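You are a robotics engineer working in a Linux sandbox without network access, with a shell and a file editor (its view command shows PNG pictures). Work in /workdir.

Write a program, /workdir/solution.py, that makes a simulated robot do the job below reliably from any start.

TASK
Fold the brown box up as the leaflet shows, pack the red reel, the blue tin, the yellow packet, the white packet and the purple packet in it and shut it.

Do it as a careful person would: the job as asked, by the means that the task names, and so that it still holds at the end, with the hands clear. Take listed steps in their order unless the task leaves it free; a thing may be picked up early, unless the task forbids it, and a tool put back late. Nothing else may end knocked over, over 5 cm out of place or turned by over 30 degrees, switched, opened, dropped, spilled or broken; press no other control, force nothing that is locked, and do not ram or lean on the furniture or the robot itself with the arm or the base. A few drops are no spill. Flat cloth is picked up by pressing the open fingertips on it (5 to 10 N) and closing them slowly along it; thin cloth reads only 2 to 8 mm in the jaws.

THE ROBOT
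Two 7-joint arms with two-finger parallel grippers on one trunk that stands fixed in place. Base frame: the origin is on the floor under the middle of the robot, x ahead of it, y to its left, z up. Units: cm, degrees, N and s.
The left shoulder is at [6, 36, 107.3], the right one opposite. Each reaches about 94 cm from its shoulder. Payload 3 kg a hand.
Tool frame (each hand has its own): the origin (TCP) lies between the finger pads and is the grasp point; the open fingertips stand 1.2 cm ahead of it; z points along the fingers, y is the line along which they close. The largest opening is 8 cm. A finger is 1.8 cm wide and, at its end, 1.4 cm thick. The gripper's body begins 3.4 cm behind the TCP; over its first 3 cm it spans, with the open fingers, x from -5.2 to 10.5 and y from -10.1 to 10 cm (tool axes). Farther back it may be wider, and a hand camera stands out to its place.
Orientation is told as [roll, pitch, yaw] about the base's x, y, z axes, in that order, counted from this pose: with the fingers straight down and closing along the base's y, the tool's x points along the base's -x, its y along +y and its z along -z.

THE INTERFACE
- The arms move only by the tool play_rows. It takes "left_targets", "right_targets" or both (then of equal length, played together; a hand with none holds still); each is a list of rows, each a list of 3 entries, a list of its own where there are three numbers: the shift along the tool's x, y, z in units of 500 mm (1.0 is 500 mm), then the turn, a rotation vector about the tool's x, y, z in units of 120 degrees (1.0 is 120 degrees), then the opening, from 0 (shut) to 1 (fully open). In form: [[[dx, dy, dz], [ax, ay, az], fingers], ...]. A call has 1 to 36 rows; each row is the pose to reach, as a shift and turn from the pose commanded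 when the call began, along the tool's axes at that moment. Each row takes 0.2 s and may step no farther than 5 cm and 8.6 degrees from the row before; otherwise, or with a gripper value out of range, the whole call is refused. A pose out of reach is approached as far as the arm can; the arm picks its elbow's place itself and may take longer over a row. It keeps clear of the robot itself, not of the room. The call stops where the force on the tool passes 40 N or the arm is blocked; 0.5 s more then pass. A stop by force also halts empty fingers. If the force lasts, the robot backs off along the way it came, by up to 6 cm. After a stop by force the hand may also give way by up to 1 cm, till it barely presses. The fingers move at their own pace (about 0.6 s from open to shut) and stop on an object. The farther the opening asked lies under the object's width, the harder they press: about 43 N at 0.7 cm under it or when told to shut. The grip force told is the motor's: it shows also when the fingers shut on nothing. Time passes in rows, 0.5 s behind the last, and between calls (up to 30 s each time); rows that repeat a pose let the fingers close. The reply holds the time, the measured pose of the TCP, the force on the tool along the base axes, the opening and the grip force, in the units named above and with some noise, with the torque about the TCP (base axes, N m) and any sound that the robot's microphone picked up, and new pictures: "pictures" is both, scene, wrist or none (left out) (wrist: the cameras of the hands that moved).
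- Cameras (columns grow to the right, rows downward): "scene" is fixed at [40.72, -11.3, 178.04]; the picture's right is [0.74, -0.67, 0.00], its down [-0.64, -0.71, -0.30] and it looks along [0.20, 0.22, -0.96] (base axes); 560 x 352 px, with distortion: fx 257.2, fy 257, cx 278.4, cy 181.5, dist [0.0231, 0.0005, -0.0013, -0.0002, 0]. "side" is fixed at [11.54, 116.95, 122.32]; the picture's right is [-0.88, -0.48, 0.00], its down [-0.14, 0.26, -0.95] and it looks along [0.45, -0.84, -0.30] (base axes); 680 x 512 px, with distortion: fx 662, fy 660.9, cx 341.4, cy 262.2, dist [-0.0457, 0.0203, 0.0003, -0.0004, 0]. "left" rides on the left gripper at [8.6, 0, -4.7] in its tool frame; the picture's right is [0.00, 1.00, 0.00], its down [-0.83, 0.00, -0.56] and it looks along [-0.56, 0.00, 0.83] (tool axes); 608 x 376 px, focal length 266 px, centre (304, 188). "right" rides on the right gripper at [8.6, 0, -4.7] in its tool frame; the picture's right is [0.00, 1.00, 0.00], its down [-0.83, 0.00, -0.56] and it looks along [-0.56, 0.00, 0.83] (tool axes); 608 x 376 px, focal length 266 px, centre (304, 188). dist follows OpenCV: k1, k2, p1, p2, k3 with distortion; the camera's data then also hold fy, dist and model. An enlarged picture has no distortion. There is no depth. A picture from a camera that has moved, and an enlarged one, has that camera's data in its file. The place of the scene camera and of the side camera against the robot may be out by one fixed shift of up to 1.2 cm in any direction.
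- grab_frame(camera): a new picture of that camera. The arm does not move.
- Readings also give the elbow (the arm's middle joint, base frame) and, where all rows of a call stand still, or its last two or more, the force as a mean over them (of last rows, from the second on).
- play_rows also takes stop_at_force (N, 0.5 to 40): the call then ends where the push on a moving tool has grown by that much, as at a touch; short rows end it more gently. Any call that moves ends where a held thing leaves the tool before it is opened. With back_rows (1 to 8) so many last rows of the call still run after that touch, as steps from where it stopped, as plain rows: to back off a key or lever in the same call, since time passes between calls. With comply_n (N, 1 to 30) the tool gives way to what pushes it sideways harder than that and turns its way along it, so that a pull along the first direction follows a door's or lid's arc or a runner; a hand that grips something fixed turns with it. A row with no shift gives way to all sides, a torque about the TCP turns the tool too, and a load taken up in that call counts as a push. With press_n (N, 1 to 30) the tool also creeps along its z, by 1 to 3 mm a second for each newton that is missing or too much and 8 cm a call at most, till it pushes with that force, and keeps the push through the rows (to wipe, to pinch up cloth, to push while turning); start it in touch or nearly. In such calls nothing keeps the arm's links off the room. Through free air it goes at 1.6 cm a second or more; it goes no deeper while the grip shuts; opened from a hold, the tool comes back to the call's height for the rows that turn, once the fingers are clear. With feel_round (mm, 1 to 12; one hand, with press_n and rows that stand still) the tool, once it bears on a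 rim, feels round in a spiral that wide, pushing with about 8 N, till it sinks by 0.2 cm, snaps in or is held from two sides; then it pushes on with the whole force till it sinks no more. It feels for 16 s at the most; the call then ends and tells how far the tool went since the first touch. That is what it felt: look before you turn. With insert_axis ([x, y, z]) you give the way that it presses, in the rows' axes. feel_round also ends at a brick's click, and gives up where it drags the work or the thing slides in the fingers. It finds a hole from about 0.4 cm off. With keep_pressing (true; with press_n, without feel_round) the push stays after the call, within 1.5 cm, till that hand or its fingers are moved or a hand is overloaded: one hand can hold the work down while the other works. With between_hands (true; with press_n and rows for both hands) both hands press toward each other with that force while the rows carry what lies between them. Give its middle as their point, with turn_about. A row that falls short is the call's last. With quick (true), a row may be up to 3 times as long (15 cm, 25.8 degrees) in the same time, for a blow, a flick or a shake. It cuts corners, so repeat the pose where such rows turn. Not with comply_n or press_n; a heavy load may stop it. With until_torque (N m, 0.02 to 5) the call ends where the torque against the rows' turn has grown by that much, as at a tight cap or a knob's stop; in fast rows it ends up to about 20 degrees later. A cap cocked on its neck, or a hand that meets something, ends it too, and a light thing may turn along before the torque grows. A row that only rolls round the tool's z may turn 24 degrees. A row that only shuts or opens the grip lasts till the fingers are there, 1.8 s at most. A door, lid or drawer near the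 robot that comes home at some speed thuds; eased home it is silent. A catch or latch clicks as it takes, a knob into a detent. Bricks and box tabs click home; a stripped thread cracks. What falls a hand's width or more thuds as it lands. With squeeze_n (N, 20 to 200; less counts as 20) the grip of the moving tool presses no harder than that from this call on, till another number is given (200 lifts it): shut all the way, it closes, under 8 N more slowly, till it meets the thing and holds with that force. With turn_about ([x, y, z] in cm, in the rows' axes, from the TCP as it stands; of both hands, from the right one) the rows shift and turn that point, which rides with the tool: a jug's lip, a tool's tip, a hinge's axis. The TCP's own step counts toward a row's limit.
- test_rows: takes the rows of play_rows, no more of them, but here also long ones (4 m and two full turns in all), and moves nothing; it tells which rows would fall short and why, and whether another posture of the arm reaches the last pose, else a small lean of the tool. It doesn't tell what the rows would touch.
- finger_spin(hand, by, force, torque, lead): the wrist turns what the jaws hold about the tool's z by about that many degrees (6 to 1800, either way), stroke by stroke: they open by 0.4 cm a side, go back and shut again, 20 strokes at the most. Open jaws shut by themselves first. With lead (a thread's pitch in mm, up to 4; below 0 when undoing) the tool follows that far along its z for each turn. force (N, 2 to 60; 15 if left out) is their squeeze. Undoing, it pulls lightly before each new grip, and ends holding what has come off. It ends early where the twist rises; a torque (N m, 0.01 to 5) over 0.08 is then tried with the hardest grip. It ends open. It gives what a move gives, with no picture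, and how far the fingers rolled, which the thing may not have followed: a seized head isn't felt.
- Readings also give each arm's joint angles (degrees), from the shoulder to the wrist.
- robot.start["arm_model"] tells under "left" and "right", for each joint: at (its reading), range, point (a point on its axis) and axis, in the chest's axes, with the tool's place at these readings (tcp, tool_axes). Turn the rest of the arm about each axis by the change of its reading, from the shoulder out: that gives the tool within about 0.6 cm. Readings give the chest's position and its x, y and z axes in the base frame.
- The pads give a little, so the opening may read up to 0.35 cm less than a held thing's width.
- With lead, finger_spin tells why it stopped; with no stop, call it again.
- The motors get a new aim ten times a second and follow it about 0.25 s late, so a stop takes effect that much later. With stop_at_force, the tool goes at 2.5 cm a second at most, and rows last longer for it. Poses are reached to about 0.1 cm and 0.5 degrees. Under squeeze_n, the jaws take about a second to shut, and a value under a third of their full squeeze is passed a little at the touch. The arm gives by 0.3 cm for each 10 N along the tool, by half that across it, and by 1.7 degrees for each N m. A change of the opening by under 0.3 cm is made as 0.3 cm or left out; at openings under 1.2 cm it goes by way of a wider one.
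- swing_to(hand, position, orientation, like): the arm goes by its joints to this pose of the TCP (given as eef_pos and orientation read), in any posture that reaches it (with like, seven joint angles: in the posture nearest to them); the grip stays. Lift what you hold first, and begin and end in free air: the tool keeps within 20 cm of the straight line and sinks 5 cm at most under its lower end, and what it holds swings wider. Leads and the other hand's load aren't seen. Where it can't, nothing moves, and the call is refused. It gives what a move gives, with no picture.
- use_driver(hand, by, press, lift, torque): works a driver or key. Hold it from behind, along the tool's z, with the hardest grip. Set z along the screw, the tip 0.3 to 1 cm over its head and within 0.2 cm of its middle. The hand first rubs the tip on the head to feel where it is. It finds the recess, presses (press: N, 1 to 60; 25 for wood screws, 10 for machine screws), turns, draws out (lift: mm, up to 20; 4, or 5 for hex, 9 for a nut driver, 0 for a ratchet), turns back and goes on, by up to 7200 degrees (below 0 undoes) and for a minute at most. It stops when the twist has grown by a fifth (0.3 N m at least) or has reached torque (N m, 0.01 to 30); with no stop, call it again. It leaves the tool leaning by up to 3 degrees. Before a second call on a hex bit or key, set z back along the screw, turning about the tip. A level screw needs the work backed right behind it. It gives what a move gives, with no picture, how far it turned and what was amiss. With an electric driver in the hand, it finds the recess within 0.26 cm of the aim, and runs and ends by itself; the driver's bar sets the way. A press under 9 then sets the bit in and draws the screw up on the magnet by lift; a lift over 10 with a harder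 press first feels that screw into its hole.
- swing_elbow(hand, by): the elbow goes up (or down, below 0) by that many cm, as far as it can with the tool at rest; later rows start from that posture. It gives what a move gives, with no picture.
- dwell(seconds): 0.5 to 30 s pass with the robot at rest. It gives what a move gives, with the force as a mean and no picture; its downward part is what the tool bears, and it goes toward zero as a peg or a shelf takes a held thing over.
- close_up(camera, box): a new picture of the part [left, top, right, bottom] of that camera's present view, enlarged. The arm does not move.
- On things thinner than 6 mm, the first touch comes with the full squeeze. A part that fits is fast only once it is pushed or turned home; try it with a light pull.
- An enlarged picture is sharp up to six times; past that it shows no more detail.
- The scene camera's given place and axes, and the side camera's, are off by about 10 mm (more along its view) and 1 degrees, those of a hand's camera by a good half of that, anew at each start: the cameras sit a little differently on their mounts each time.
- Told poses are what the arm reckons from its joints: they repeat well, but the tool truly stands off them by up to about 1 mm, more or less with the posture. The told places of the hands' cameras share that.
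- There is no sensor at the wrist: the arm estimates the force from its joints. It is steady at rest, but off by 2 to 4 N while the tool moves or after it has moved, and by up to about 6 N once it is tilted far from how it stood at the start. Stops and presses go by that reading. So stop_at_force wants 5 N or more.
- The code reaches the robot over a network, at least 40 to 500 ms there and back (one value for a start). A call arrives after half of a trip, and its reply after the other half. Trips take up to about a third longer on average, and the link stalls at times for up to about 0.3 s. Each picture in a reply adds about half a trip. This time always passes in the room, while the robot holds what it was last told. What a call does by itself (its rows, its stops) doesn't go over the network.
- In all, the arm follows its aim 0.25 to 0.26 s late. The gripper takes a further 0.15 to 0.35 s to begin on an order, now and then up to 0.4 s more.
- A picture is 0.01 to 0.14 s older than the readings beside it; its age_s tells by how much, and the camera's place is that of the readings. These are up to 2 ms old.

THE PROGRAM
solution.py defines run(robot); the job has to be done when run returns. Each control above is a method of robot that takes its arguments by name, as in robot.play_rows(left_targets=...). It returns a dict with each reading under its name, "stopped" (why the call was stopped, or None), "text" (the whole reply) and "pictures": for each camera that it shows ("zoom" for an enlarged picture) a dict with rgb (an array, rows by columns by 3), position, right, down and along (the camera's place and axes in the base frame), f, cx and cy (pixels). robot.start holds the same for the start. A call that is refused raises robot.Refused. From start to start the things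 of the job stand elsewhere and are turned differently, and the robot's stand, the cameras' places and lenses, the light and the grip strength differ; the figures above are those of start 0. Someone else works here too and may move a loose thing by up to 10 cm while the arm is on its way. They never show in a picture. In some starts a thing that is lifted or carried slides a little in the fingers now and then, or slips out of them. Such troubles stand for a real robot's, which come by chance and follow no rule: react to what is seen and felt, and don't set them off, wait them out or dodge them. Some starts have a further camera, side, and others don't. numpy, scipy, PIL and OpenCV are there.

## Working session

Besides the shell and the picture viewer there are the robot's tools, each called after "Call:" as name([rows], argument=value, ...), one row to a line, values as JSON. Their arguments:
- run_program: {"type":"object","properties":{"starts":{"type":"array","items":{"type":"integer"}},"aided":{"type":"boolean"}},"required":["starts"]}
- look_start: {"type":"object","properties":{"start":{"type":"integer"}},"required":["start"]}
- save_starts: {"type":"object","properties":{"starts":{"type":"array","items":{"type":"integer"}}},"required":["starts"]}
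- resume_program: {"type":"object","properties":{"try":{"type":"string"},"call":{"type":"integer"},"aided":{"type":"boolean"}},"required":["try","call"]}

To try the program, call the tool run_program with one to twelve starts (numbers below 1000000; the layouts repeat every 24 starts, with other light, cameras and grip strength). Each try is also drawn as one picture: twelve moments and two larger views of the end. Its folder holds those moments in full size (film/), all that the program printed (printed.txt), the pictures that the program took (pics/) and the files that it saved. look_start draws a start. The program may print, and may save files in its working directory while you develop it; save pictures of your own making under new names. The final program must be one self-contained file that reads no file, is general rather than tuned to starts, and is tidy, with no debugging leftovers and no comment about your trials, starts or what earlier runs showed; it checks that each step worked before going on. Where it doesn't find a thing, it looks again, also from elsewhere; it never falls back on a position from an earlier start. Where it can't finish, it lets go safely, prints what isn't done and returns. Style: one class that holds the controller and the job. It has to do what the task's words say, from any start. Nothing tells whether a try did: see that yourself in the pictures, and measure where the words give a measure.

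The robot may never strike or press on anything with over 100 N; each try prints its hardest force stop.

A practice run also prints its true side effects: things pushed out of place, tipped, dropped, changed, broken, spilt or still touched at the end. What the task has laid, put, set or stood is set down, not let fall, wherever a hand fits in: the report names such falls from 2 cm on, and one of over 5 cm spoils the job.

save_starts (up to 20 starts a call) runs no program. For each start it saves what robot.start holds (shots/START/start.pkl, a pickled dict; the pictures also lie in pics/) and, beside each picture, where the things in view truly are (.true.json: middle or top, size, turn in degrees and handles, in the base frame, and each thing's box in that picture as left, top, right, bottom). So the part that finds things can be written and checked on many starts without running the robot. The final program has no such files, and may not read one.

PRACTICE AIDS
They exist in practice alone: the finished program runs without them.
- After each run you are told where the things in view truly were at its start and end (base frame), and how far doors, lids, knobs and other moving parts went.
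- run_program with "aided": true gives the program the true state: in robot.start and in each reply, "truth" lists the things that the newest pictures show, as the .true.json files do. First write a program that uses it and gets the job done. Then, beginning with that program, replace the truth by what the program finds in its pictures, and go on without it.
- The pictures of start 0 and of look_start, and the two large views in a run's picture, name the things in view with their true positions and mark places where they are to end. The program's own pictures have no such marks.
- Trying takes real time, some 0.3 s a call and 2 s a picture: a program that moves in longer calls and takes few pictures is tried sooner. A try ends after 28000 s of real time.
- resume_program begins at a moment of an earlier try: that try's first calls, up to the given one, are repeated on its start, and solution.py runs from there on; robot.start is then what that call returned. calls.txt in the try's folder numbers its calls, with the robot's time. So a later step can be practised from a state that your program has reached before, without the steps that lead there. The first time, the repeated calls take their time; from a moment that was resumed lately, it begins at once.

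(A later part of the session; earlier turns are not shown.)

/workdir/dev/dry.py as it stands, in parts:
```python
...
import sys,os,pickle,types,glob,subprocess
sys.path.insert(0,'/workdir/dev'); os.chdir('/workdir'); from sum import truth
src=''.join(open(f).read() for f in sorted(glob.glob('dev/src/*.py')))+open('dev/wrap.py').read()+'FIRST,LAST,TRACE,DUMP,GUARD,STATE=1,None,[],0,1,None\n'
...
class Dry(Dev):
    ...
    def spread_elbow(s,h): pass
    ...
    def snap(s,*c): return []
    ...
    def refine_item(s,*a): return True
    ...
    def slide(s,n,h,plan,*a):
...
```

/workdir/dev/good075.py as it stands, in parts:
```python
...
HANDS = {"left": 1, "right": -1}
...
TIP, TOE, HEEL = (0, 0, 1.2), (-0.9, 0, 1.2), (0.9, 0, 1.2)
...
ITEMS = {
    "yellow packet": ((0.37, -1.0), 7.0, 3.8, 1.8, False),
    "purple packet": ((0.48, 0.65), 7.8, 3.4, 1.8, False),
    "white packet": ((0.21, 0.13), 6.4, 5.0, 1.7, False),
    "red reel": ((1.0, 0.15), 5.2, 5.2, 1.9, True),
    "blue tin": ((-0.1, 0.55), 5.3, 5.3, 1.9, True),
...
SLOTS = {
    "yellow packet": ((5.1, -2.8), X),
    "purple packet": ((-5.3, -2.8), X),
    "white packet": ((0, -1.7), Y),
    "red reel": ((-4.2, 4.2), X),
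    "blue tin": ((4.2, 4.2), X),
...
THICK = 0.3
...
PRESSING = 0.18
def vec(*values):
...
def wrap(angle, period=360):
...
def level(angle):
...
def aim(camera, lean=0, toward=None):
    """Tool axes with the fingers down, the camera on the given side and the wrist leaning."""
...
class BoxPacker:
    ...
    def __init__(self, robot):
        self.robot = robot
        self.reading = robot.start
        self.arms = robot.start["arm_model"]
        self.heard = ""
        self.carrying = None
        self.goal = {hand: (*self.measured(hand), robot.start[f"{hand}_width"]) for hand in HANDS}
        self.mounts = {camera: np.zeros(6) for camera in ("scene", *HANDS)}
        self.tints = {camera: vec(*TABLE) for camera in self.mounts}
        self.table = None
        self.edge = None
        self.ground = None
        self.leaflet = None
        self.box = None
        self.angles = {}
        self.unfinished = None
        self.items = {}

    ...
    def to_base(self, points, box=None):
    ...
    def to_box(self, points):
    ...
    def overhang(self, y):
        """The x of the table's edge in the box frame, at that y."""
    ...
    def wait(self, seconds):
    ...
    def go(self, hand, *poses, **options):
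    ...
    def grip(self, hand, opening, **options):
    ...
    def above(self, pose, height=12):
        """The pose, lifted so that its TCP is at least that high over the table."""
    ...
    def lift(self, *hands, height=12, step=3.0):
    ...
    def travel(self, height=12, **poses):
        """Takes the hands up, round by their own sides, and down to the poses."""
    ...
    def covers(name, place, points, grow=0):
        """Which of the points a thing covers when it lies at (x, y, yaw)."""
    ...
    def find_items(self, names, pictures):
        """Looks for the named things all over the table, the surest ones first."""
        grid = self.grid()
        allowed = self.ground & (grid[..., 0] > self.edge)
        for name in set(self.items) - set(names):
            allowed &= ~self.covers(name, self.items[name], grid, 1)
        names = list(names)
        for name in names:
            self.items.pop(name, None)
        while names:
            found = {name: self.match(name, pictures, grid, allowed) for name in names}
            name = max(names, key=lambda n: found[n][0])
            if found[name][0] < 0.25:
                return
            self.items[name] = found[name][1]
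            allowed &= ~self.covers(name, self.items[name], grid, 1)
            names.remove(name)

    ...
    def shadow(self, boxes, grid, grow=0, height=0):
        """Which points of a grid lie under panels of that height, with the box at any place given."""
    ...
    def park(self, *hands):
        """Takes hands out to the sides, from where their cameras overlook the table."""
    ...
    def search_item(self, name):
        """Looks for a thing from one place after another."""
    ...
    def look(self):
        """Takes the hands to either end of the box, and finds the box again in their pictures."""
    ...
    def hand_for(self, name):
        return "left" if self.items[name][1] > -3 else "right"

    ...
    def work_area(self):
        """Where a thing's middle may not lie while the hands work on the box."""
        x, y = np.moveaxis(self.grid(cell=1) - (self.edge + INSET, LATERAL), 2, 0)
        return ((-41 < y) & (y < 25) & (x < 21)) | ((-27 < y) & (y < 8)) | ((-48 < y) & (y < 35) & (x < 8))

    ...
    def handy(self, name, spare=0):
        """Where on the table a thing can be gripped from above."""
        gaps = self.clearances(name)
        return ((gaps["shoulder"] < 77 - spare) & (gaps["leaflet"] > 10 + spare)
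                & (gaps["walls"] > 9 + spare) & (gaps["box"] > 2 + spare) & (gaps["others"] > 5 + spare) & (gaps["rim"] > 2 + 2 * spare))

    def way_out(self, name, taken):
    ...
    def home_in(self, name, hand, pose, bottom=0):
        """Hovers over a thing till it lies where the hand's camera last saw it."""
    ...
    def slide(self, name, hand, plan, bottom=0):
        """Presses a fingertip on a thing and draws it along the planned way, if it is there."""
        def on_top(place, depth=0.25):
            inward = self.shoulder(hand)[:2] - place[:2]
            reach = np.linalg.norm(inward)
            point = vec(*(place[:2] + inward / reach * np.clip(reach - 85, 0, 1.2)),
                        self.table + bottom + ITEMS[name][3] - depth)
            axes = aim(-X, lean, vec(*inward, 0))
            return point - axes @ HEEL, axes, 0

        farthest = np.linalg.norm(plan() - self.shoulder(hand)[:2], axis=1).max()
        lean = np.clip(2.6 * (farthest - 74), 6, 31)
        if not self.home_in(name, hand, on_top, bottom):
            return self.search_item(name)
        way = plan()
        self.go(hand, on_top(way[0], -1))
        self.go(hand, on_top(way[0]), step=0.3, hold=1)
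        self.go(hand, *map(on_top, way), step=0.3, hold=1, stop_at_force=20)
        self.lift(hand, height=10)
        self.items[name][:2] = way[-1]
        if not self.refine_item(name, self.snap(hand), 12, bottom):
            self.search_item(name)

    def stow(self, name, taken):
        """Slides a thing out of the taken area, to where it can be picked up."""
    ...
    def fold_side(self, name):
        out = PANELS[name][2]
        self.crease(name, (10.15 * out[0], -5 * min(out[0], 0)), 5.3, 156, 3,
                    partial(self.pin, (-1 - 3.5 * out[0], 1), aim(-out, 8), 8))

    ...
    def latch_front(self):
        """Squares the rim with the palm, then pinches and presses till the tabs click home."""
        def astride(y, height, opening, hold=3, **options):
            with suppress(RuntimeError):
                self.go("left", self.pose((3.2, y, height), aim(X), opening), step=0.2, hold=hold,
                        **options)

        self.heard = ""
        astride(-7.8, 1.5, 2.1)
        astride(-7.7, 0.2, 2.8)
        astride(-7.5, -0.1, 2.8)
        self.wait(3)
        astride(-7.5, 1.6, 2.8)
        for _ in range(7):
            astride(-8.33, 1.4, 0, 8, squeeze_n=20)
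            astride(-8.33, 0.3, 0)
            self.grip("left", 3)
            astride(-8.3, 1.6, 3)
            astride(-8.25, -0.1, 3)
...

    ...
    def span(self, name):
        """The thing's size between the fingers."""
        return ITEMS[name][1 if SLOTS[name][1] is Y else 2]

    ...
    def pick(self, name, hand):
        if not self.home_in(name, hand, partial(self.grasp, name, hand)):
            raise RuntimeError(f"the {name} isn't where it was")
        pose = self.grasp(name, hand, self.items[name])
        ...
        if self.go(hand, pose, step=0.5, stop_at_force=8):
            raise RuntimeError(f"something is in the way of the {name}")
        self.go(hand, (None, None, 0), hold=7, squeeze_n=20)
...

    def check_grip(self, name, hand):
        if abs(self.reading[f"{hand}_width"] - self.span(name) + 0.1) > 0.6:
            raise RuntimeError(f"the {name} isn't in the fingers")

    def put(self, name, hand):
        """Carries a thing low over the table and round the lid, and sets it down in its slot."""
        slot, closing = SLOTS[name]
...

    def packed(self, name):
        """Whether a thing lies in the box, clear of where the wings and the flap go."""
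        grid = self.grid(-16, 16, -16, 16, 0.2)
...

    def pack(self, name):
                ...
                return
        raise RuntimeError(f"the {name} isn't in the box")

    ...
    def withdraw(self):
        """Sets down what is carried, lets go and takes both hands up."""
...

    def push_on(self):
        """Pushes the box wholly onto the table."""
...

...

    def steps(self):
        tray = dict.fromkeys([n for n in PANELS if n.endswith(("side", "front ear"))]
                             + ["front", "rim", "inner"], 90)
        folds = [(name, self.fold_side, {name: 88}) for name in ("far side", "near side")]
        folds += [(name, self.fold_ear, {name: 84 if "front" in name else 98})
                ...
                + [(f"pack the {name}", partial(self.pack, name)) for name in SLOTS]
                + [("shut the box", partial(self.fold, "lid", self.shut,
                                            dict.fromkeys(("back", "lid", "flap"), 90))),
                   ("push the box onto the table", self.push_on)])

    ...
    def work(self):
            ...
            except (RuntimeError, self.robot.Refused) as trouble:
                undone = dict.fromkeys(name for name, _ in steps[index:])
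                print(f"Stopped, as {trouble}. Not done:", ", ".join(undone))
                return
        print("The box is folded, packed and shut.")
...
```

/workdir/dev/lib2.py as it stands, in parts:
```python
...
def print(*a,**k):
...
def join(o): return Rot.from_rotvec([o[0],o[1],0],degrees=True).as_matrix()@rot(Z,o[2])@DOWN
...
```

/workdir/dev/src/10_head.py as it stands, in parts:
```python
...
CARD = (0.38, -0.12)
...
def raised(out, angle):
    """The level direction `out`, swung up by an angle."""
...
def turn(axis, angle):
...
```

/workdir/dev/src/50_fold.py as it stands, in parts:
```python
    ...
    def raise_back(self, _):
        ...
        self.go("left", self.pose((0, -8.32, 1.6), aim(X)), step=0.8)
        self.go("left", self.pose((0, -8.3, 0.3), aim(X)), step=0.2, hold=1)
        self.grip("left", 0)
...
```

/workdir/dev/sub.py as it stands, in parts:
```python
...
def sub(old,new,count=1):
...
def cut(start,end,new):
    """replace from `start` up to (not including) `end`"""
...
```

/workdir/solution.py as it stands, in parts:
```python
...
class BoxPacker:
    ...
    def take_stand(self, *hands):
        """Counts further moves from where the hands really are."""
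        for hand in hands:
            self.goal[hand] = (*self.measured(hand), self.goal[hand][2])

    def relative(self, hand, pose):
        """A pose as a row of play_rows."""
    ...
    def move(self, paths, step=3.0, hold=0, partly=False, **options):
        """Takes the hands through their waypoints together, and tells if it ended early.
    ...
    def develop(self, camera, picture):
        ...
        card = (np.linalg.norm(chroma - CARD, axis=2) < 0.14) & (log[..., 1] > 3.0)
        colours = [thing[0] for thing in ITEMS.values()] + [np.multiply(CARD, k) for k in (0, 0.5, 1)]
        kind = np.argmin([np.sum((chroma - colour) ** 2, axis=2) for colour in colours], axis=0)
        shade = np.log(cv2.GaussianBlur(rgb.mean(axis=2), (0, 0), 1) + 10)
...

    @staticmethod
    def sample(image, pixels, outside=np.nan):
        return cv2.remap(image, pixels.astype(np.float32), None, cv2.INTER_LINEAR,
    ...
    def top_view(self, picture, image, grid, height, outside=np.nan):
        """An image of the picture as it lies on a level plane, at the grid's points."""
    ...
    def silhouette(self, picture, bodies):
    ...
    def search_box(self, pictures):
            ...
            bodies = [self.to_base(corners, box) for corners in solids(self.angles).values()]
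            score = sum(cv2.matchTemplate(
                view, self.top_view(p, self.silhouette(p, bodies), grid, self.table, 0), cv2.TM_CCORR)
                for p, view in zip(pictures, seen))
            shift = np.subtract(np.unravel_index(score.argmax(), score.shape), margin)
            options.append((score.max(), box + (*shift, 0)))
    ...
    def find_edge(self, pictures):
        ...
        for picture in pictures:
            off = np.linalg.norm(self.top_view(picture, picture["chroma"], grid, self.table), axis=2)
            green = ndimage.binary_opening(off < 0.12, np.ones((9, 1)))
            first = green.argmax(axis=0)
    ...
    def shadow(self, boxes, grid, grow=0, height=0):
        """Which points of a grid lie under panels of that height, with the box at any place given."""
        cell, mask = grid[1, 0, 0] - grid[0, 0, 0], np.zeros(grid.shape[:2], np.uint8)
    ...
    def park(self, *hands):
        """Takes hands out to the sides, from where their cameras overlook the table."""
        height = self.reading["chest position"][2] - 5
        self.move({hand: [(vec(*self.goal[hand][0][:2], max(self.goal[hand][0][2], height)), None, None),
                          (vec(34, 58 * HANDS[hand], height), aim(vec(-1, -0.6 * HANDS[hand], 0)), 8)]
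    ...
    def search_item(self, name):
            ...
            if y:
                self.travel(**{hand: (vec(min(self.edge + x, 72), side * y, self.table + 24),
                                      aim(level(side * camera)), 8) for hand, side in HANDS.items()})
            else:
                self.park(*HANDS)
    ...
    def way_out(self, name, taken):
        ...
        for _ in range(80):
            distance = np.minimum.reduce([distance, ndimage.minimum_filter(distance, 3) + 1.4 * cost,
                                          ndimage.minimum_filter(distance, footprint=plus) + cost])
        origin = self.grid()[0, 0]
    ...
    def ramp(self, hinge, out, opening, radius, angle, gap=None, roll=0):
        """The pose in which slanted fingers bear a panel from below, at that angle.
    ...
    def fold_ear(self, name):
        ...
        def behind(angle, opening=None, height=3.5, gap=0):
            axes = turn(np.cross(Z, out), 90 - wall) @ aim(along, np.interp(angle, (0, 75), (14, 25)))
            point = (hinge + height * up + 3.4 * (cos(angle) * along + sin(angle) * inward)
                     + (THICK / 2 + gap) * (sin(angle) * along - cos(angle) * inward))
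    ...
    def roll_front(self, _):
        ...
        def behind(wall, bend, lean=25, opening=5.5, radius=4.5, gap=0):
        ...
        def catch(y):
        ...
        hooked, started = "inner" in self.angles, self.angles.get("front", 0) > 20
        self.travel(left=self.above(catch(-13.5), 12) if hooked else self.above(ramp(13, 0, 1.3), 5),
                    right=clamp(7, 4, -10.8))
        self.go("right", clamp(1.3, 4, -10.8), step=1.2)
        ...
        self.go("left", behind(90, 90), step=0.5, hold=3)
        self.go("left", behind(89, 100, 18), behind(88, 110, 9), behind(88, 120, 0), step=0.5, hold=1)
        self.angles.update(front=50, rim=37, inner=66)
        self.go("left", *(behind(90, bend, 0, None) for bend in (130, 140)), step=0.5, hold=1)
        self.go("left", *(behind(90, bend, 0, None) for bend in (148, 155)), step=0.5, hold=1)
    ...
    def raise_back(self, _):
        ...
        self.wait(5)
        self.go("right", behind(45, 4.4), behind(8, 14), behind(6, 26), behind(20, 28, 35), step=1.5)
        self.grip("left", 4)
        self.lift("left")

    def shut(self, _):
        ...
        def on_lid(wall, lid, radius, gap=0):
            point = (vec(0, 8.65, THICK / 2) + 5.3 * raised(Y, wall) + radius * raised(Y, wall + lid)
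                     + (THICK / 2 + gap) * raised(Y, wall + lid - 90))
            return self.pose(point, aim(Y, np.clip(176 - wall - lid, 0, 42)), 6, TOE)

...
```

View /workdir/runs/075_start38/film.png

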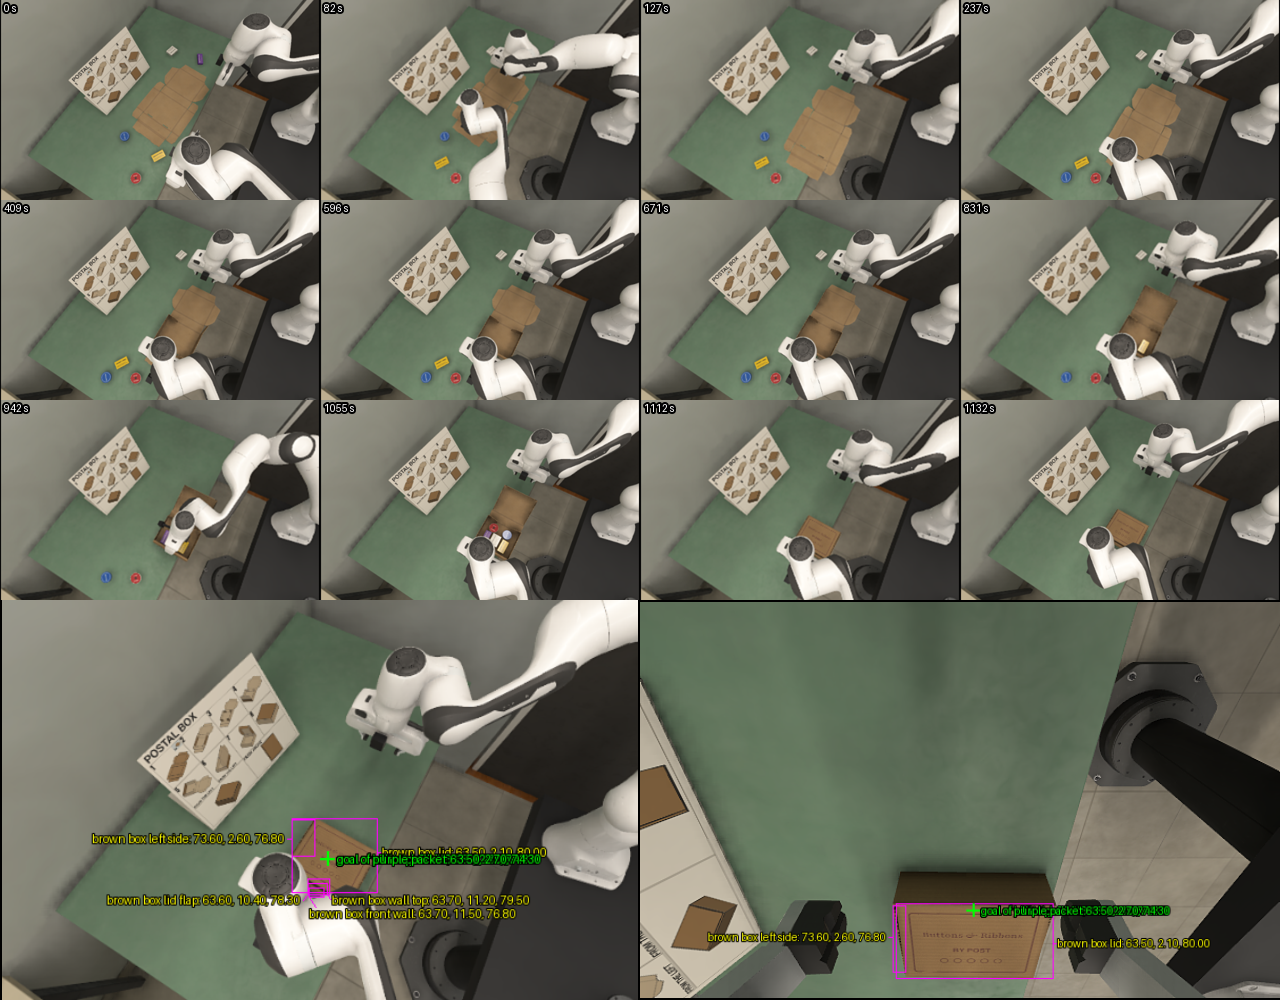

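```bash
cd /workdir && cat dev/sub.py
cat > /tmp/e.py <<'E'
import sys; sys.path.insert(0,'/workdir/dev')
from sub import *
sub('''(-1 - 3.5 * out[0], 1), aim(-out, 8), 8))''','''(-1.85 - 2.65 * out[0], 1), aim(-out, 8), 8))''')
cut('''        def astride(y, height, opening, hold=3, **options):''','''        self.wait(3)
        astride(-7.5, 1.6, 2.8)''','''        def astride(y, height, opening, hold=3, step=0.15, **options):
            with suppress(RuntimeError):
                self.go("left", self.pose((3.2, y, height), aim(X), opening), step=step, hold=hold,
                        **options)

        self.heard = ""
        astride(-7.8, 1.6, 2.1)
        astride(-7.7, 1.7, 2.8, hold=5)
        astride(-7.7, 0.2, 2.8, step=0.1)
        astride(-7.5, -0.1, 2.8)
''')
sub('''        allowed = self.ground & (grid[..., 0] > self.edge)
''','''        allowed = self.ground | self.shadow([self.box], grid)
''')
sub('''        self.go(hand, on_top(way[0], -1))
        self.go(hand, on_top(way[0]), step=0.3, hold=1)
''','''        self.go(hand, on_top(way[0], -3 if bottom else -1))
        if bottom and self.go(hand, on_top(way[0], -0.4), step=0.2, stop_at_force=7):
            bottom += self.goal[hand][0][2] - on_top(way[0], 0.1)[0][2]
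        self.go(hand, on_top(way[0]), step=0.3, hold=1)
''')
sub('''        """Presses a fingertip on a thing and draws it along the planned way, if it is there."""
''','''        """Presses a fingertip on a thing and draws it along the planned way, if it is there.

        In the box, where it may lie on another thing, its top is felt for first.
        """
''')
E
python3 /tmp/e.py
cat > dev/src/60_pack.py <<'E'

    # ---------------------------------------------------------------- packing

    def span(self, name):
        """The thing's size between the fingers."""
        return ITEMS[name][1 if SLOTS[name][1] is Y else 2]

    def inside(self, name):
        """Whether a thing lies between the box's walls."""
        return np.all(np.abs(self.to_box(vec(*self.items[name][:2], 0))[:2]) < (10, 8.6))

    def packed(self, name):
        """Whether a thing lies in the box, clear of where the wings and the flap go."""
        grid = self.grid(-16, 16, -16, 16, 0.2)
        points = self.to_base(np.dstack([grid, np.zeros(grid.shape[:2])]))[..., :2]
        under = grid[self.covers(name, self.items[name], points)]
        return self.inside(name) and np.all((under > (-9.1, -7.2)) & (under < (9.1, 8.1)))

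    def grasp(self, name, hand, place):
        """The pose in which the hand holds a thing that lies on the table or in the box."""
        natural, inside = 180 - 50 * HANDS[hand], self.inside(name)
        if ITEMS[name][4]:
            cameras = [self.box[2] - 90] if inside else natural + np.arange(-75, 76, 15)
        else:
            camera = place[2] + (90 if SLOTS[name][1] is Y else 0)
            cameras = [natural + wrap(camera - natural, 180)]
        others = [self.items[other][:2] for other in self.items if other != name]

        def crowding(camera):
            fingers = [place[:2] + 4.5 * level(camera + k)[:2] for k in (90, -90)]
            gap = min((np.linalg.norm(f - o) for f in fingers for o in others), default=9)
            return abs(camera - natural) + 100 * max(7 - gap, 0)

        height = self.table + 0.85 + TIP[2] + THICK * inside
        return (vec(*place[:2], height), aim(level(min(cameras, key=crowding))),
                min(self.span(name) + (1 if inside else 2.4), 8))

    def pick(self, name, hand):
        inside = self.inside(name)
        if not self.home_in(name, hand, partial(self.grasp, name, hand), THICK * inside):
            raise RuntimeError(f"the {name} isn't where it was")
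        pose = self.grasp(name, hand, self.items[name])
        self.go(hand, self.above(pose, 7.5 if inside else 4))
        if self.go(hand, pose, step=0.3, stop_at_force=8):
            raise RuntimeError(f"something is in the way of the {name}")
        self.go(hand, (None, None, 0), hold=7, squeeze_n=20)
        self.carrying = hand
        self.lift(hand, height=4.6, step=1)
        self.check_grip(name, hand)

    def check_grip(self, name, hand):
        if abs(self.reading[f"{hand}_width"] - self.span(name) + 0.1) > 0.6:
            raise RuntimeError(f"the {name} isn't in the fingers")

    def put(self, name, hand):
        """Carries a thing low over the table and round the lid, and sets it down in its slot."""
        slot, closing = SLOTS[name]
        axes, lane = aim(HANDS[hand] * (X if closing is Y else -Y)), aim(-X)
        x, y, _ = self.to_box(self.goal[hand][0])
        if y > 4 and not self.inside(name):
            way = [self.pose(point, lane) for point in ((min(x, -10), max(y, 30), 3.4),
                                                        (-17.5, 26, 7.5), (-17.5, 4, 7.5),
                                                        (-11, -4, 7.5))]
        elif y < -24:
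            way = [self.pose((np.clip(x, -12, -2), -22, 3.4), axes),
                   self.pose((np.clip(slot[0], -12, -2), -15, 7.5), axes)]
        else:
            way = [self.above(self.goal[hand], 8.7)]
        self.go(hand, *way, self.pose((*slot, 7.5), axes), step=2.5)
        self.check_grip(name, hand)
        self.go(hand, self.pose((*slot, THICK + 3.3), axes), step=1.5)
        self.go(hand, self.pose((*slot, THICK + 0.8), axes), step=0.3, stop_at_force=6)
        self.carrying = None
        self.grip(hand, self.span(name) + 0.7)
        self.lift(hand, step=1.5)
        self.items[name] = vec(*self.to_base((*slot, 0))[:2], self.box[2] + 90)

    def way_in(self, name):
        """The way to where the fingers fit round a thing that has fallen into the box."""
        spot = self.to_base((*(SLOTS[name][0] if ITEMS[name][4] else (0, 3.5)), 0))[:2]
        start = self.items[name][:2]
        return np.linspace(start, spot, 4) + np.clip((self.box[:2] - start) / 7, -0.8, 0.8)

    def bring(self, name):
        """Slides a thing to where it can be gripped, picks it up and puts it into its slot."""
        if self.inside(name):
            self.park("right")
            self.slide(name, "left", partial(self.way_in, name), THICK)
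        else:
            self.stow(name, np.zeros(self.grid(cell=1).shape[:2], bool))
        hand = self.hand_for(name)
        self.park(*(set(HANDS) - {hand}))
        self.pick(name, hand)
        self.put(name, hand)

    def pack(self, name):
        """Packs a thing. If it gets away, it is looked for and fetched again."""
        for _ in range(5):
            try:
                self.bring(name)
                self.look()
                seen = self.refine_item(name, self.snap("left", "scene"), 4, THICK)
                if seen and self.packed(name):
                    return
            except RuntimeError:
                self.withdraw()
            meant = self.inside(name)
            self.search_item(name)
            if meant and self.packed(name):
                return
        raise RuntimeError(f"the {name} isn't in the box")
E
cat > /tmp/e.py <<'E'
import sys; sys.path.insert(0,'/workdir/dev')
from sub import *
sub('''        return "left" if self.items[name][1] > -3 else "right"''','''        return "left" if self.items[name][1] > -3 or self.inside(name) else "right"''')
cut('''    def push_on(self):''','''    def steps(self):''','''    def push_on(self, _):
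        """Pushes the box wholly onto the table, and presses its lid home once more."""
        def beside(x):
            return self.pose((x, 0, 2.5), aim(X), 8, TOE)

        def on_lid(height):
            return self.pose((0, -6.7, height), aim(-Y, 20), 8, HEEL)

        if self.overhang(0) < 9:
            self.travel(left=beside(12))
            self.go("left", beside(3), step=0.5, hold=1)
            self.go("left", beside(5))
            self.lift("left")
            self.box[0] += 7.3
            self.look()
        self.travel(left=on_lid(9))
        self.go("left", on_lid(5), step=PRESSING, hold=2)
        self.wait(4)
        self.lift("left", step=0.5)

''')
sub('''                + [("shut the box", partial(self.fold, "lid", self.shut,
                                            dict.fromkeys(("back", "lid", "flap"), 90))),
                   ("push the box onto the table", self.push_on)])''','''                + [("shut the box", partial(self.fold, "lid", self.shut, closed)),
                   ("push the box onto the table", partial(self.fold, "lid", self.push_on, closed))])''')
sub('''        folds = [(name, self.fold_side,''','''        closed = dict.fromkeys(("back", "lid", "flap"), 90)
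        folds = [(name, self.fold_side,''')
sub('''                undone = dict.fromkeys(name for name, _ in steps[index:])
                print(f"Stopped, as {trouble}. Not done:", ", ".join(undone))
''','''                with suppress(RuntimeError, self.robot.Refused):
                    self.park(*HANDS)
                undone = ", ".join(name for name, _ in steps[index:])
                print(f"Stopped, as {trouble}. Not done: {undone}.")
''')
sub('''        return ((-41 < y) & (y < 25) & (x < 21)) | ((-27 < y) & (y < 8)) | ((-48 < y) & (y < 35) & (x < 8))''','''        return (((-41 < y) & (y < 25) & (x < 21)) | ((-48 < y) & (y < 35) & (x < 8))
                | ((-27 < y) & (y < 8)))''')
sub('''                & (gaps["walls"] > 9 + spare) & (gaps["box"] > 2 + spare) & (gaps["others"] > 5 + spare) & (gaps["rim"] > 2 + 2 * spare))''','''                & (gaps["walls"] > 9 + spare) & (gaps["box"] > 2 + spare)
                & (gaps["others"] > 5 + spare) & (gaps["rim"] > 2 + 2 * spare))''')
E
python3 /tmp/e.py; python3 dev/build.py final; awk 'length>100{print FILENAME": "FNR": "length}' dev/src/*.py; cat dev/dry.py | head -70
```

```text
import glob
def sub(old,new,count=1):
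    hits=[f for f in sorted(glob.glob('/workdir/dev/src/*.py')) if old in open(f).read()]
    assert len(hits)==1 and (count==0 or open(hits[0]).read().count(old)==count),(old[:60],hits)
    s=open(hits[0]).read(); open(hits[0],'w').write(s.replace(old,new))
def cut(start,end,new):
    """replace from `start` up to (not including) `end`"""
    hits=[f for f in sorted(glob.glob('/workdir/dev/src/*.py')) if start in open(f).read()]
    assert len(hits)==1,(start,hits)
    s=open(hits[0]).read(); i=s.index(start); j=s.index(end,i+1) if end else len(s); open(hits[0],'w').write(s[:i]+new+s[j:])
dev/src/30_vision.py: 18: 102
dev/src/30_vision.py: 177: 102
dev/src/30_vision.py: 213: 101
dev/src/35_items.py: 76: 101
dev/src/35_items.py: 86: 102
dev/src/40_layout.py: 7: 105
dev/src/40_layout.py: 8: 102
dev/src/40_layout.py: 55: 101
dev/src/40_layout.py: 193: 101
dev/src/50_fold.py: 95: 102
dev/src/50_fold.py: 144: 101
dev/src/50_fold.py: 161: 102
dev/src/50_fold.py: 216: 101
dev/src/50_fold.py: 223: 101
dev/src/90_job.py: 75: 101
"""geometry dry run with a fake robot: dry.py layout"""
import sys,os,pickle,types,glob,subprocess
sys.path.insert(0,'/workdir/dev'); os.chdir('/workdir'); from sum import truth
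src=''.join(open(f).read() for f in sorted(glob.glob('dev/src/*.py')))+open('dev/wrap.py').read()+'FIRST,LAST,TRACE,DUMP,GUARD,STATE=1,None,[],0,1,None\n'
exec(src)
def log(*a):
    if not str(a[0]).startswith('==') or not os.environ.get('Q'): print(*a)
class Fake:
    class Refused(Exception): pass
    def __init__(s,n):
        s.start=pickle.load(open(f'/workdir/shots/{n}/start.pkl','rb')); s.r=dict(s.start); s.r['text']='click'; s.r['stopped']=None; s.far={}; s.q={h:np.array([-64,28,88,132,-37,53,-43.]) for h in HANDS}; s.bad={}
    def play_rows(s,**a):
        for h in HANDS:
            rows=a.get(h+'_targets')
            if not rows: continue
            p=np.array(s.r[h+'_eef_pos']); R=Rotation.from_euler('xyz',s.r[h+'_orientation'],degrees=True).as_matrix()@DOWN
            prev=np.zeros(3),Rotation.identity()
            for d,t,w in rows:
                cur=np.array(d)*50,Rotation.from_rotvec(np.array(t)*120,degrees=True)
                assert np.linalg.norm(cur[0]-prev[0])<5 and np.degrees((prev[1].inv()*cur[1]).magnitude())<8.6; prev=cur
                q=p+R@cur[0]; S=R@cur[1].as_matrix(); v=q-S[:,2]*20.7-(6,36*HANDS[h],107.3); ax=v@S[:,2]; rad=np.linalg.norm(v-ax*S[:,2])
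                reach=np.hypot(ax,rad-8.8); k=(h,where())
                if reach>70.3 and reach>s.far.get(k,0)+.3: s.far[k]=reach; print(f'   reach {reach:.1f}',*k)
                if IK:
                    def m(j):
                        t,Rj,_=s.d.linkage(h,j); return [*(t-q),*(Rotation.from_matrix(Rj@S.T).as_rotvec(degrees=True)/2),(BoxPacker.elbow_angle(s.d,h,j)-30)/10]
                    j=s.q[h]=least_squares(m,s.q[h],method='lm',max_nfev=40).x; lo,hi=np.transpose(s.d.arms[h]['range']); mg=np.minimum(j-lo,hi-j); mg[[0,2]]=99
                    if mg.min()<min(14,s.bad.get((s.d.step,h),(99,))[0]): s.bad[(s.d.step,h)]=(round(mg.min()),k[1],'J%d'%(mg.argmin()+1),j.round())
            s.r[h+'_eef_pos']=q; s.r[h+'_orientation']=Rotation.from_matrix(S@DOWN).as_euler('xyz',degrees=True); s.r[h+'_width']=w*8; N=len(rows)
        s.r['t']+=N*.2+.8; return dict(s.r)
    def dwell(s,seconds): s.r['t']+=seconds; return dict(s.r)
PARTS=['palm','body','block','camera','arm','flange','plug','wrist','tip','finger','tip','finger']
def panel_points(c):
    c=c.reshape(2,-1,3).mean(0); m=c.mean(0); E=np.concatenate([np.linspace(a,b,int(np.linalg.norm(a-b)/.4)+2) for a,b in zip(c,np.roll(c,-1,0))])
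    return np.concatenate([E]+[(m+(E-m)*k)[::3] for k in(.8,.55,.3)])
class Dry(Dev):
    near={}
    def plan_rows(s,paths,step):
        rows=super().plan_rows(paths,step); w=where()
        if not os.environ.get('GEO') or not s.edge: return rows
        act=[n for n in PANELS if s.step.endswith('the '+n)]+['back']*s.step.startswith('shut')
        if 'look' in w or 'lay_out' in w: act=[]
        if w.endswith('shut/travel') or w.endswith('ear/travel'): act=[]
        for n,(par,*_) in PANELS.items():
            if par in act: act.append(n)
        P={n:s.to_base(panel_points(c)) for n,c in solids(s.angles).items() if n not in act}
        for row in rows:
            for h,(p,R,o) in row.items():
                B=hand_boxes(o)
                for n,pts in P.items():
                    L=(pts-p)@R; D=np.maximum(B[None,:,:,0]-L[:,None],L[:,None]-B[None,:,:,1]); d=(np.linalg.norm(np.maximum(D,0),axis=2)+np.minimum(D.max(2),0)).min(0)-.15
                    for k in np.flatnonzero(d<.35):
                        if PARTS[k]!='tip' or w.endswith('travel'): key=(s.step,w.split('/')[-1],h,PARTS[k],n); s.near[key]=min(s.near.get(key,9),d[k])
                C=(cloud(o)@R.T+p).reshape(len(B),-1,3); d=np.maximum(C[...,2]-s.table,s.edge-C[...,0]).min(1)
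                for k in np.flatnonzero(d<.5):
                    if PARTS[k]!='tip': key=(s.step,w.split('/')[-1],h,PARTS[k],'TABLE'); s.near[key]=min(s.near.get(key,9),d[k])
        return rows
    def spread_elbow(s,h): pass
    def elbow_angle(s,h,j): return 30
    def snap(s,*c): return []
    def search_box(s,P): return s.box
    def fit_box(s,*a,**k): s.count=99; return 99
    def tr(s,*a): pass
    def refine_item(s,*a): return True
    def check_grip(s,*a): pass
    def packed(s,n): return True
    def measure(s,n,*a): return s.angles[n]
    def slide(s,n,h,plan,*a):
        w=plan(); print(f'   slide {n} {h} {w[0].round()} -> {w[-1].round()} {len(w)}'); super().slide(n,h,plan,*a)
    def drag(s,p): print('   drag',p[0].round(),p[-1].round()); super().drag(p); s.box=p[0]+(p[-1]-p[0])/1.05
```

```bash
cd /workdir && cat > /tmp/e.py <<'E'
import sys; sys.path.insert(0,'/workdir/dev')
from sub import *
sub('''        colours = [thing[0] for thing in ITEMS.values()] + [np.multiply(CARD, k) for k in (0, 0.5, 1)]
''','''        colours = [thing[0] for thing in ITEMS.values()] + list(np.outer((0, 0.5, 1), CARD))
''')
sub('''            score = sum(cv2.matchTemplate(
                view, self.top_view(p, self.silhouette(p, bodies), grid, self.table, 0), cv2.TM_CCORR)
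                for p, view in zip(pictures, seen))
''','''            shapes = [self.top_view(p, self.silhouette(p, bodies), grid, self.table, 0)
                      for p in pictures]
            score = sum(cv2.matchTemplate(*pair, cv2.TM_CCORR) for pair in zip(seen, shapes))
''')
sub('''            off = np.linalg.norm(self.top_view(picture, picture["chroma"], grid, self.table), axis=2)
            green = ndimage''','''            off = self.off_colour(picture, grid)
            green = ndimage''')
sub('''            off = np.linalg.norm(self.top_view(picture, picture["chroma"], grid, self.table), axis=2)
            green |= ndimage.binary_opening(off < 0.1, iterations=3)''','''            green |= ndimage.binary_opening(self.off_colour(picture, grid) < 0.1, iterations=3)''')
sub('''    @staticmethod
    def grid(''','''    def off_colour(self, picture, grid):
        """How far the colour at the grid's points is from the table's."""
        return np.linalg.norm(self.top_view(picture, picture["chroma"], grid, self.table), axis=2)

    @staticmethod
    def grid(''')
sub('''"""Which points of a grid lie under panels of that height, with the box at any place given."""''','''"""Which points of a grid lie under panels of that height, the box at any of the places."""''')
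cut('''        height = self.reading["chest position"][2] - 5
''','''        for hand in hands:
            self.spread_elbow(hand)

    def survey''','''        height, paths = self.reading["chest position"][2] - 5, {}
        for hand in hands:
            side = HANDS[hand]
            paths[hand] = [(np.maximum(self.goal[hand][0], (-np.inf, -np.inf, height)), None, None),
                           (vec(34, 58 * side, height), aim(vec(-1, -0.6 * side, 0)), 8)]
        self.move(paths, step=4)
''')
sub('''                self.travel(**{hand: (vec(min(self.edge + x, 72), side * y, self.table + 24),
                                      aim(level(side * camera)), 8) for hand, side in HANDS.items()})''','''                self.travel(**{hand: (vec(min(self.edge + x, 72), side * y, self.table + 24),
                                      aim(level(side * camera)), 8)
                               for hand, side in HANDS.items()})''')
sub('''            distance = np.minimum.reduce([distance, ndimage.minimum_filter(distance, 3) + 1.4 * cost,
                                          ndimage.minimum_filter(distance, footprint=plus) + cost])''','''            straight = ndimage.minimum_filter(distance, footprint=plus) + cost
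            slanted = ndimage.minimum_filter(distance, 3) + 1.4 * cost
            distance = np.minimum.reduce([distance, straight, slanted])''')
sub('''            axes = turn(np.cross(Z, out), 90 - wall) @ aim(along, np.interp(angle, (0, 75), (14, 25)))
''','''            lean = np.interp(angle, (0, 75), (14, 25))
            axes = turn(np.cross(Z, out), 90 - wall) @ aim(along, lean)
''')
sub('''        self.travel(left=self.above(catch(-13.5), 12) if hooked else self.above(ramp(13, 0, 1.3), 5),
''','''        self.travel(left=self.above(catch(-13.5)) if hooked else self.above(ramp(13, 0, 1.3), 5),
''')
sub('''        self.go("left", behind(89, 100, 18), behind(88, 110, 9), behind(88, 120, 0), step=0.5, hold=1)
''','''        self.go("left", behind(89, 100, 18), behind(88, 110, 9), behind(88, 120, 0),
                step=0.5, hold=1)
''')
sub('''        self.go("right", behind(45, 4.4), behind(8, 14), behind(6, 26), behind(20, 28, 35), step=1.5)
''','''        self.go("right", behind(45, 4.4), behind(8, 14), behind(6, 26), behind(20, 28, 35),
                step=1.5)
''')
sub('''            point = (vec(0, 8.65, THICK / 2) + 5.3 * raised(Y, wall) + radius * raised(Y, wall + lid)
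                     + (THICK / 2 + gap) * raised(Y, wall + lid - 90))
''','''            hinge = vec(0, 8.65, THICK / 2) + 5.3 * raised(Y, wall)
            point = (hinge + radius * raised(Y, wall + lid)
                     + (THICK / 2 + gap) * raised(Y, wall + lid - 90))
''')
sub('''                + [("shut the box", partial(self.fold, "lid", self.shut, closed)),
                   ("push the box onto the table", partial(self.fold, "lid", self.push_on, closed))])''','''                + [(words, partial(self.fold, "lid", action, closed))
                   for words, action in (("shut the box", self.shut),
                                         ("push the box onto the table", self.push_on))])''')
import glob,re
for f in glob.glob('/workdir/dev/src/*.py'):
    s=open(f).read()
    if not f.endswith('90_job.py'): s=s.rstrip('\n')+'\n'
    if not f.endswith('10_head.py'): s='\n'+s.lstrip('\n')
    open(f,'w').write(s)
E
python3 /tmp/e.py; python3 dev/build.py final; awk 'length>100{print FILENAME": "FNR": "length}' dev/src/*.py; python3 -m pyflakes solution.py 2>&1 | head; Q=1 GEO=1 EDGE=46.0 python3 dev/dry.py 0 20 | grep -v "! " | cut -c1-170 | head -60
```

```text
python3.13: No module named pyflakes
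LAYOUT 20 46.0
   slide white packet right [ 60. -29.] -> [ 60. -41.] 13
   drag [ 67.  13. 167.] [ 49.   1. 181.]
   slide blue tin left [89. 33.] -> [81. 29.] 10
   #118 hands 0.3 apart, row 2/4 in roll_front
   #119 hands 0.7 apart, row 0/2 in roll_front
   #120 hands 0.8 apart, row 0/10 in roll_front/latch_front
   #121 hands 0.8 apart, row 0/1 in roll_front/latch_front
   #122 hands 0.8 apart, row 0/15 in roll_front/latch_front
   #123 hands 0.6 apart, row 2/3 in roll_front/latch_front
   #125 hands 0.6 apart, row 0/12 in roll_front/latch_front
   #126 hands 0.8 apart, row 0/6 in roll_front/latch_front
The box is folded, packed and shut.
  near fold the far side bend_far left finger near side 0.1
  near fold the far front ear fold_ear left finger far side -0.0
  near fold the near front ear fold_ear left finger near side -0.0
  near fold the far back ear fold_ear left block far front ear 0.3
  near fold the far back ear fold_ear right finger far side -0.0
  near fold the near back ear fold_ear left block far front ear 0.3
  near fold the near back ear fold_ear right finger near side -0.0
  near fold the front roll_front right finger far back ear 0.2
  near fold the front roll_front right palm far side -0.4
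  near fold the front roll_front right finger far side -0.3
  near fold the front roll_front right palm far back ear -0.3
  near fold the front latch_front left finger near front ear -0.1
  near fold the front latch_front left palm near front ear -0.4
  near fold the front grip left palm near front ear -0.2
  near fold the front grip right palm far side -0.4
  near fold the front grip right palm far back ear -0.3
  near fold the front grip right finger far back ear 0.2
  near fold the front lift right finger far back ear 0.2
  near fold the far wing bend_far left finger near wing -0.1
  near fold the flap crease left palm far wing 0.1
  near fold the flap crease right finger TABLE 0.4
  near fold the back raise_back left palm front -0.7
  near fold the back raise_back left palm rim -0.7
  near fold the back raise_back left palm inner -0.7
  near fold the back grip left palm front -0.7
  near fold the back grip left finger front -0.5
  near fold the back grip left palm rim -0.7
  near fold the back grip left palm inner -0.7
  near fold the back grip left finger inner -0.5
  near pack the yellow packet put left palm near side 0.1
  near pack the yellow packet grip left palm near side 0.1
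  near pack the yellow packet grip left finger near side 0.0
  near pack the yellow packet lift left finger near side 0.0
  near pack the purple packet put right palm far side 0.1
  near pack the purple packet grip right palm far side 0.1
  near pack the purple packet grip right finger far side 0.1
  near pack the purple packet lift right finger far side 0.1
  near pack the white packet put right palm front 0.1
  near pack the white packet put right palm rim 0.1
  near pack the white packet put right palm inner 0.1
  near pack the white packet grip right palm front 0.1
  near pack the white packet grip right palm rim 0.1
  near pack the white packet grip right finger rim -0.0
  near pack the white packet grip right palm inner 0.1
  near pack the white packet grip right finger inner -0.0
  near pack the white packet lift right finger rim -0.0
  near pack the white packet lift right finger inner -0.0
```

```bash
cd /workdir && python3 - <<'E'
import sys; sys.path.insert(0,'/workdir/dev')
from sub import *
sub('''self.go("left", self.pose((0, -8.3, 0.3), aim(X)), step=0.2, hold=1)''','''self.go("left", self.pose((0, -8.3, 0.3), aim(X)), step=0.15, hold=1)''')
E
python3 dev/build.py dump=1
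```

```text
(no output)
```

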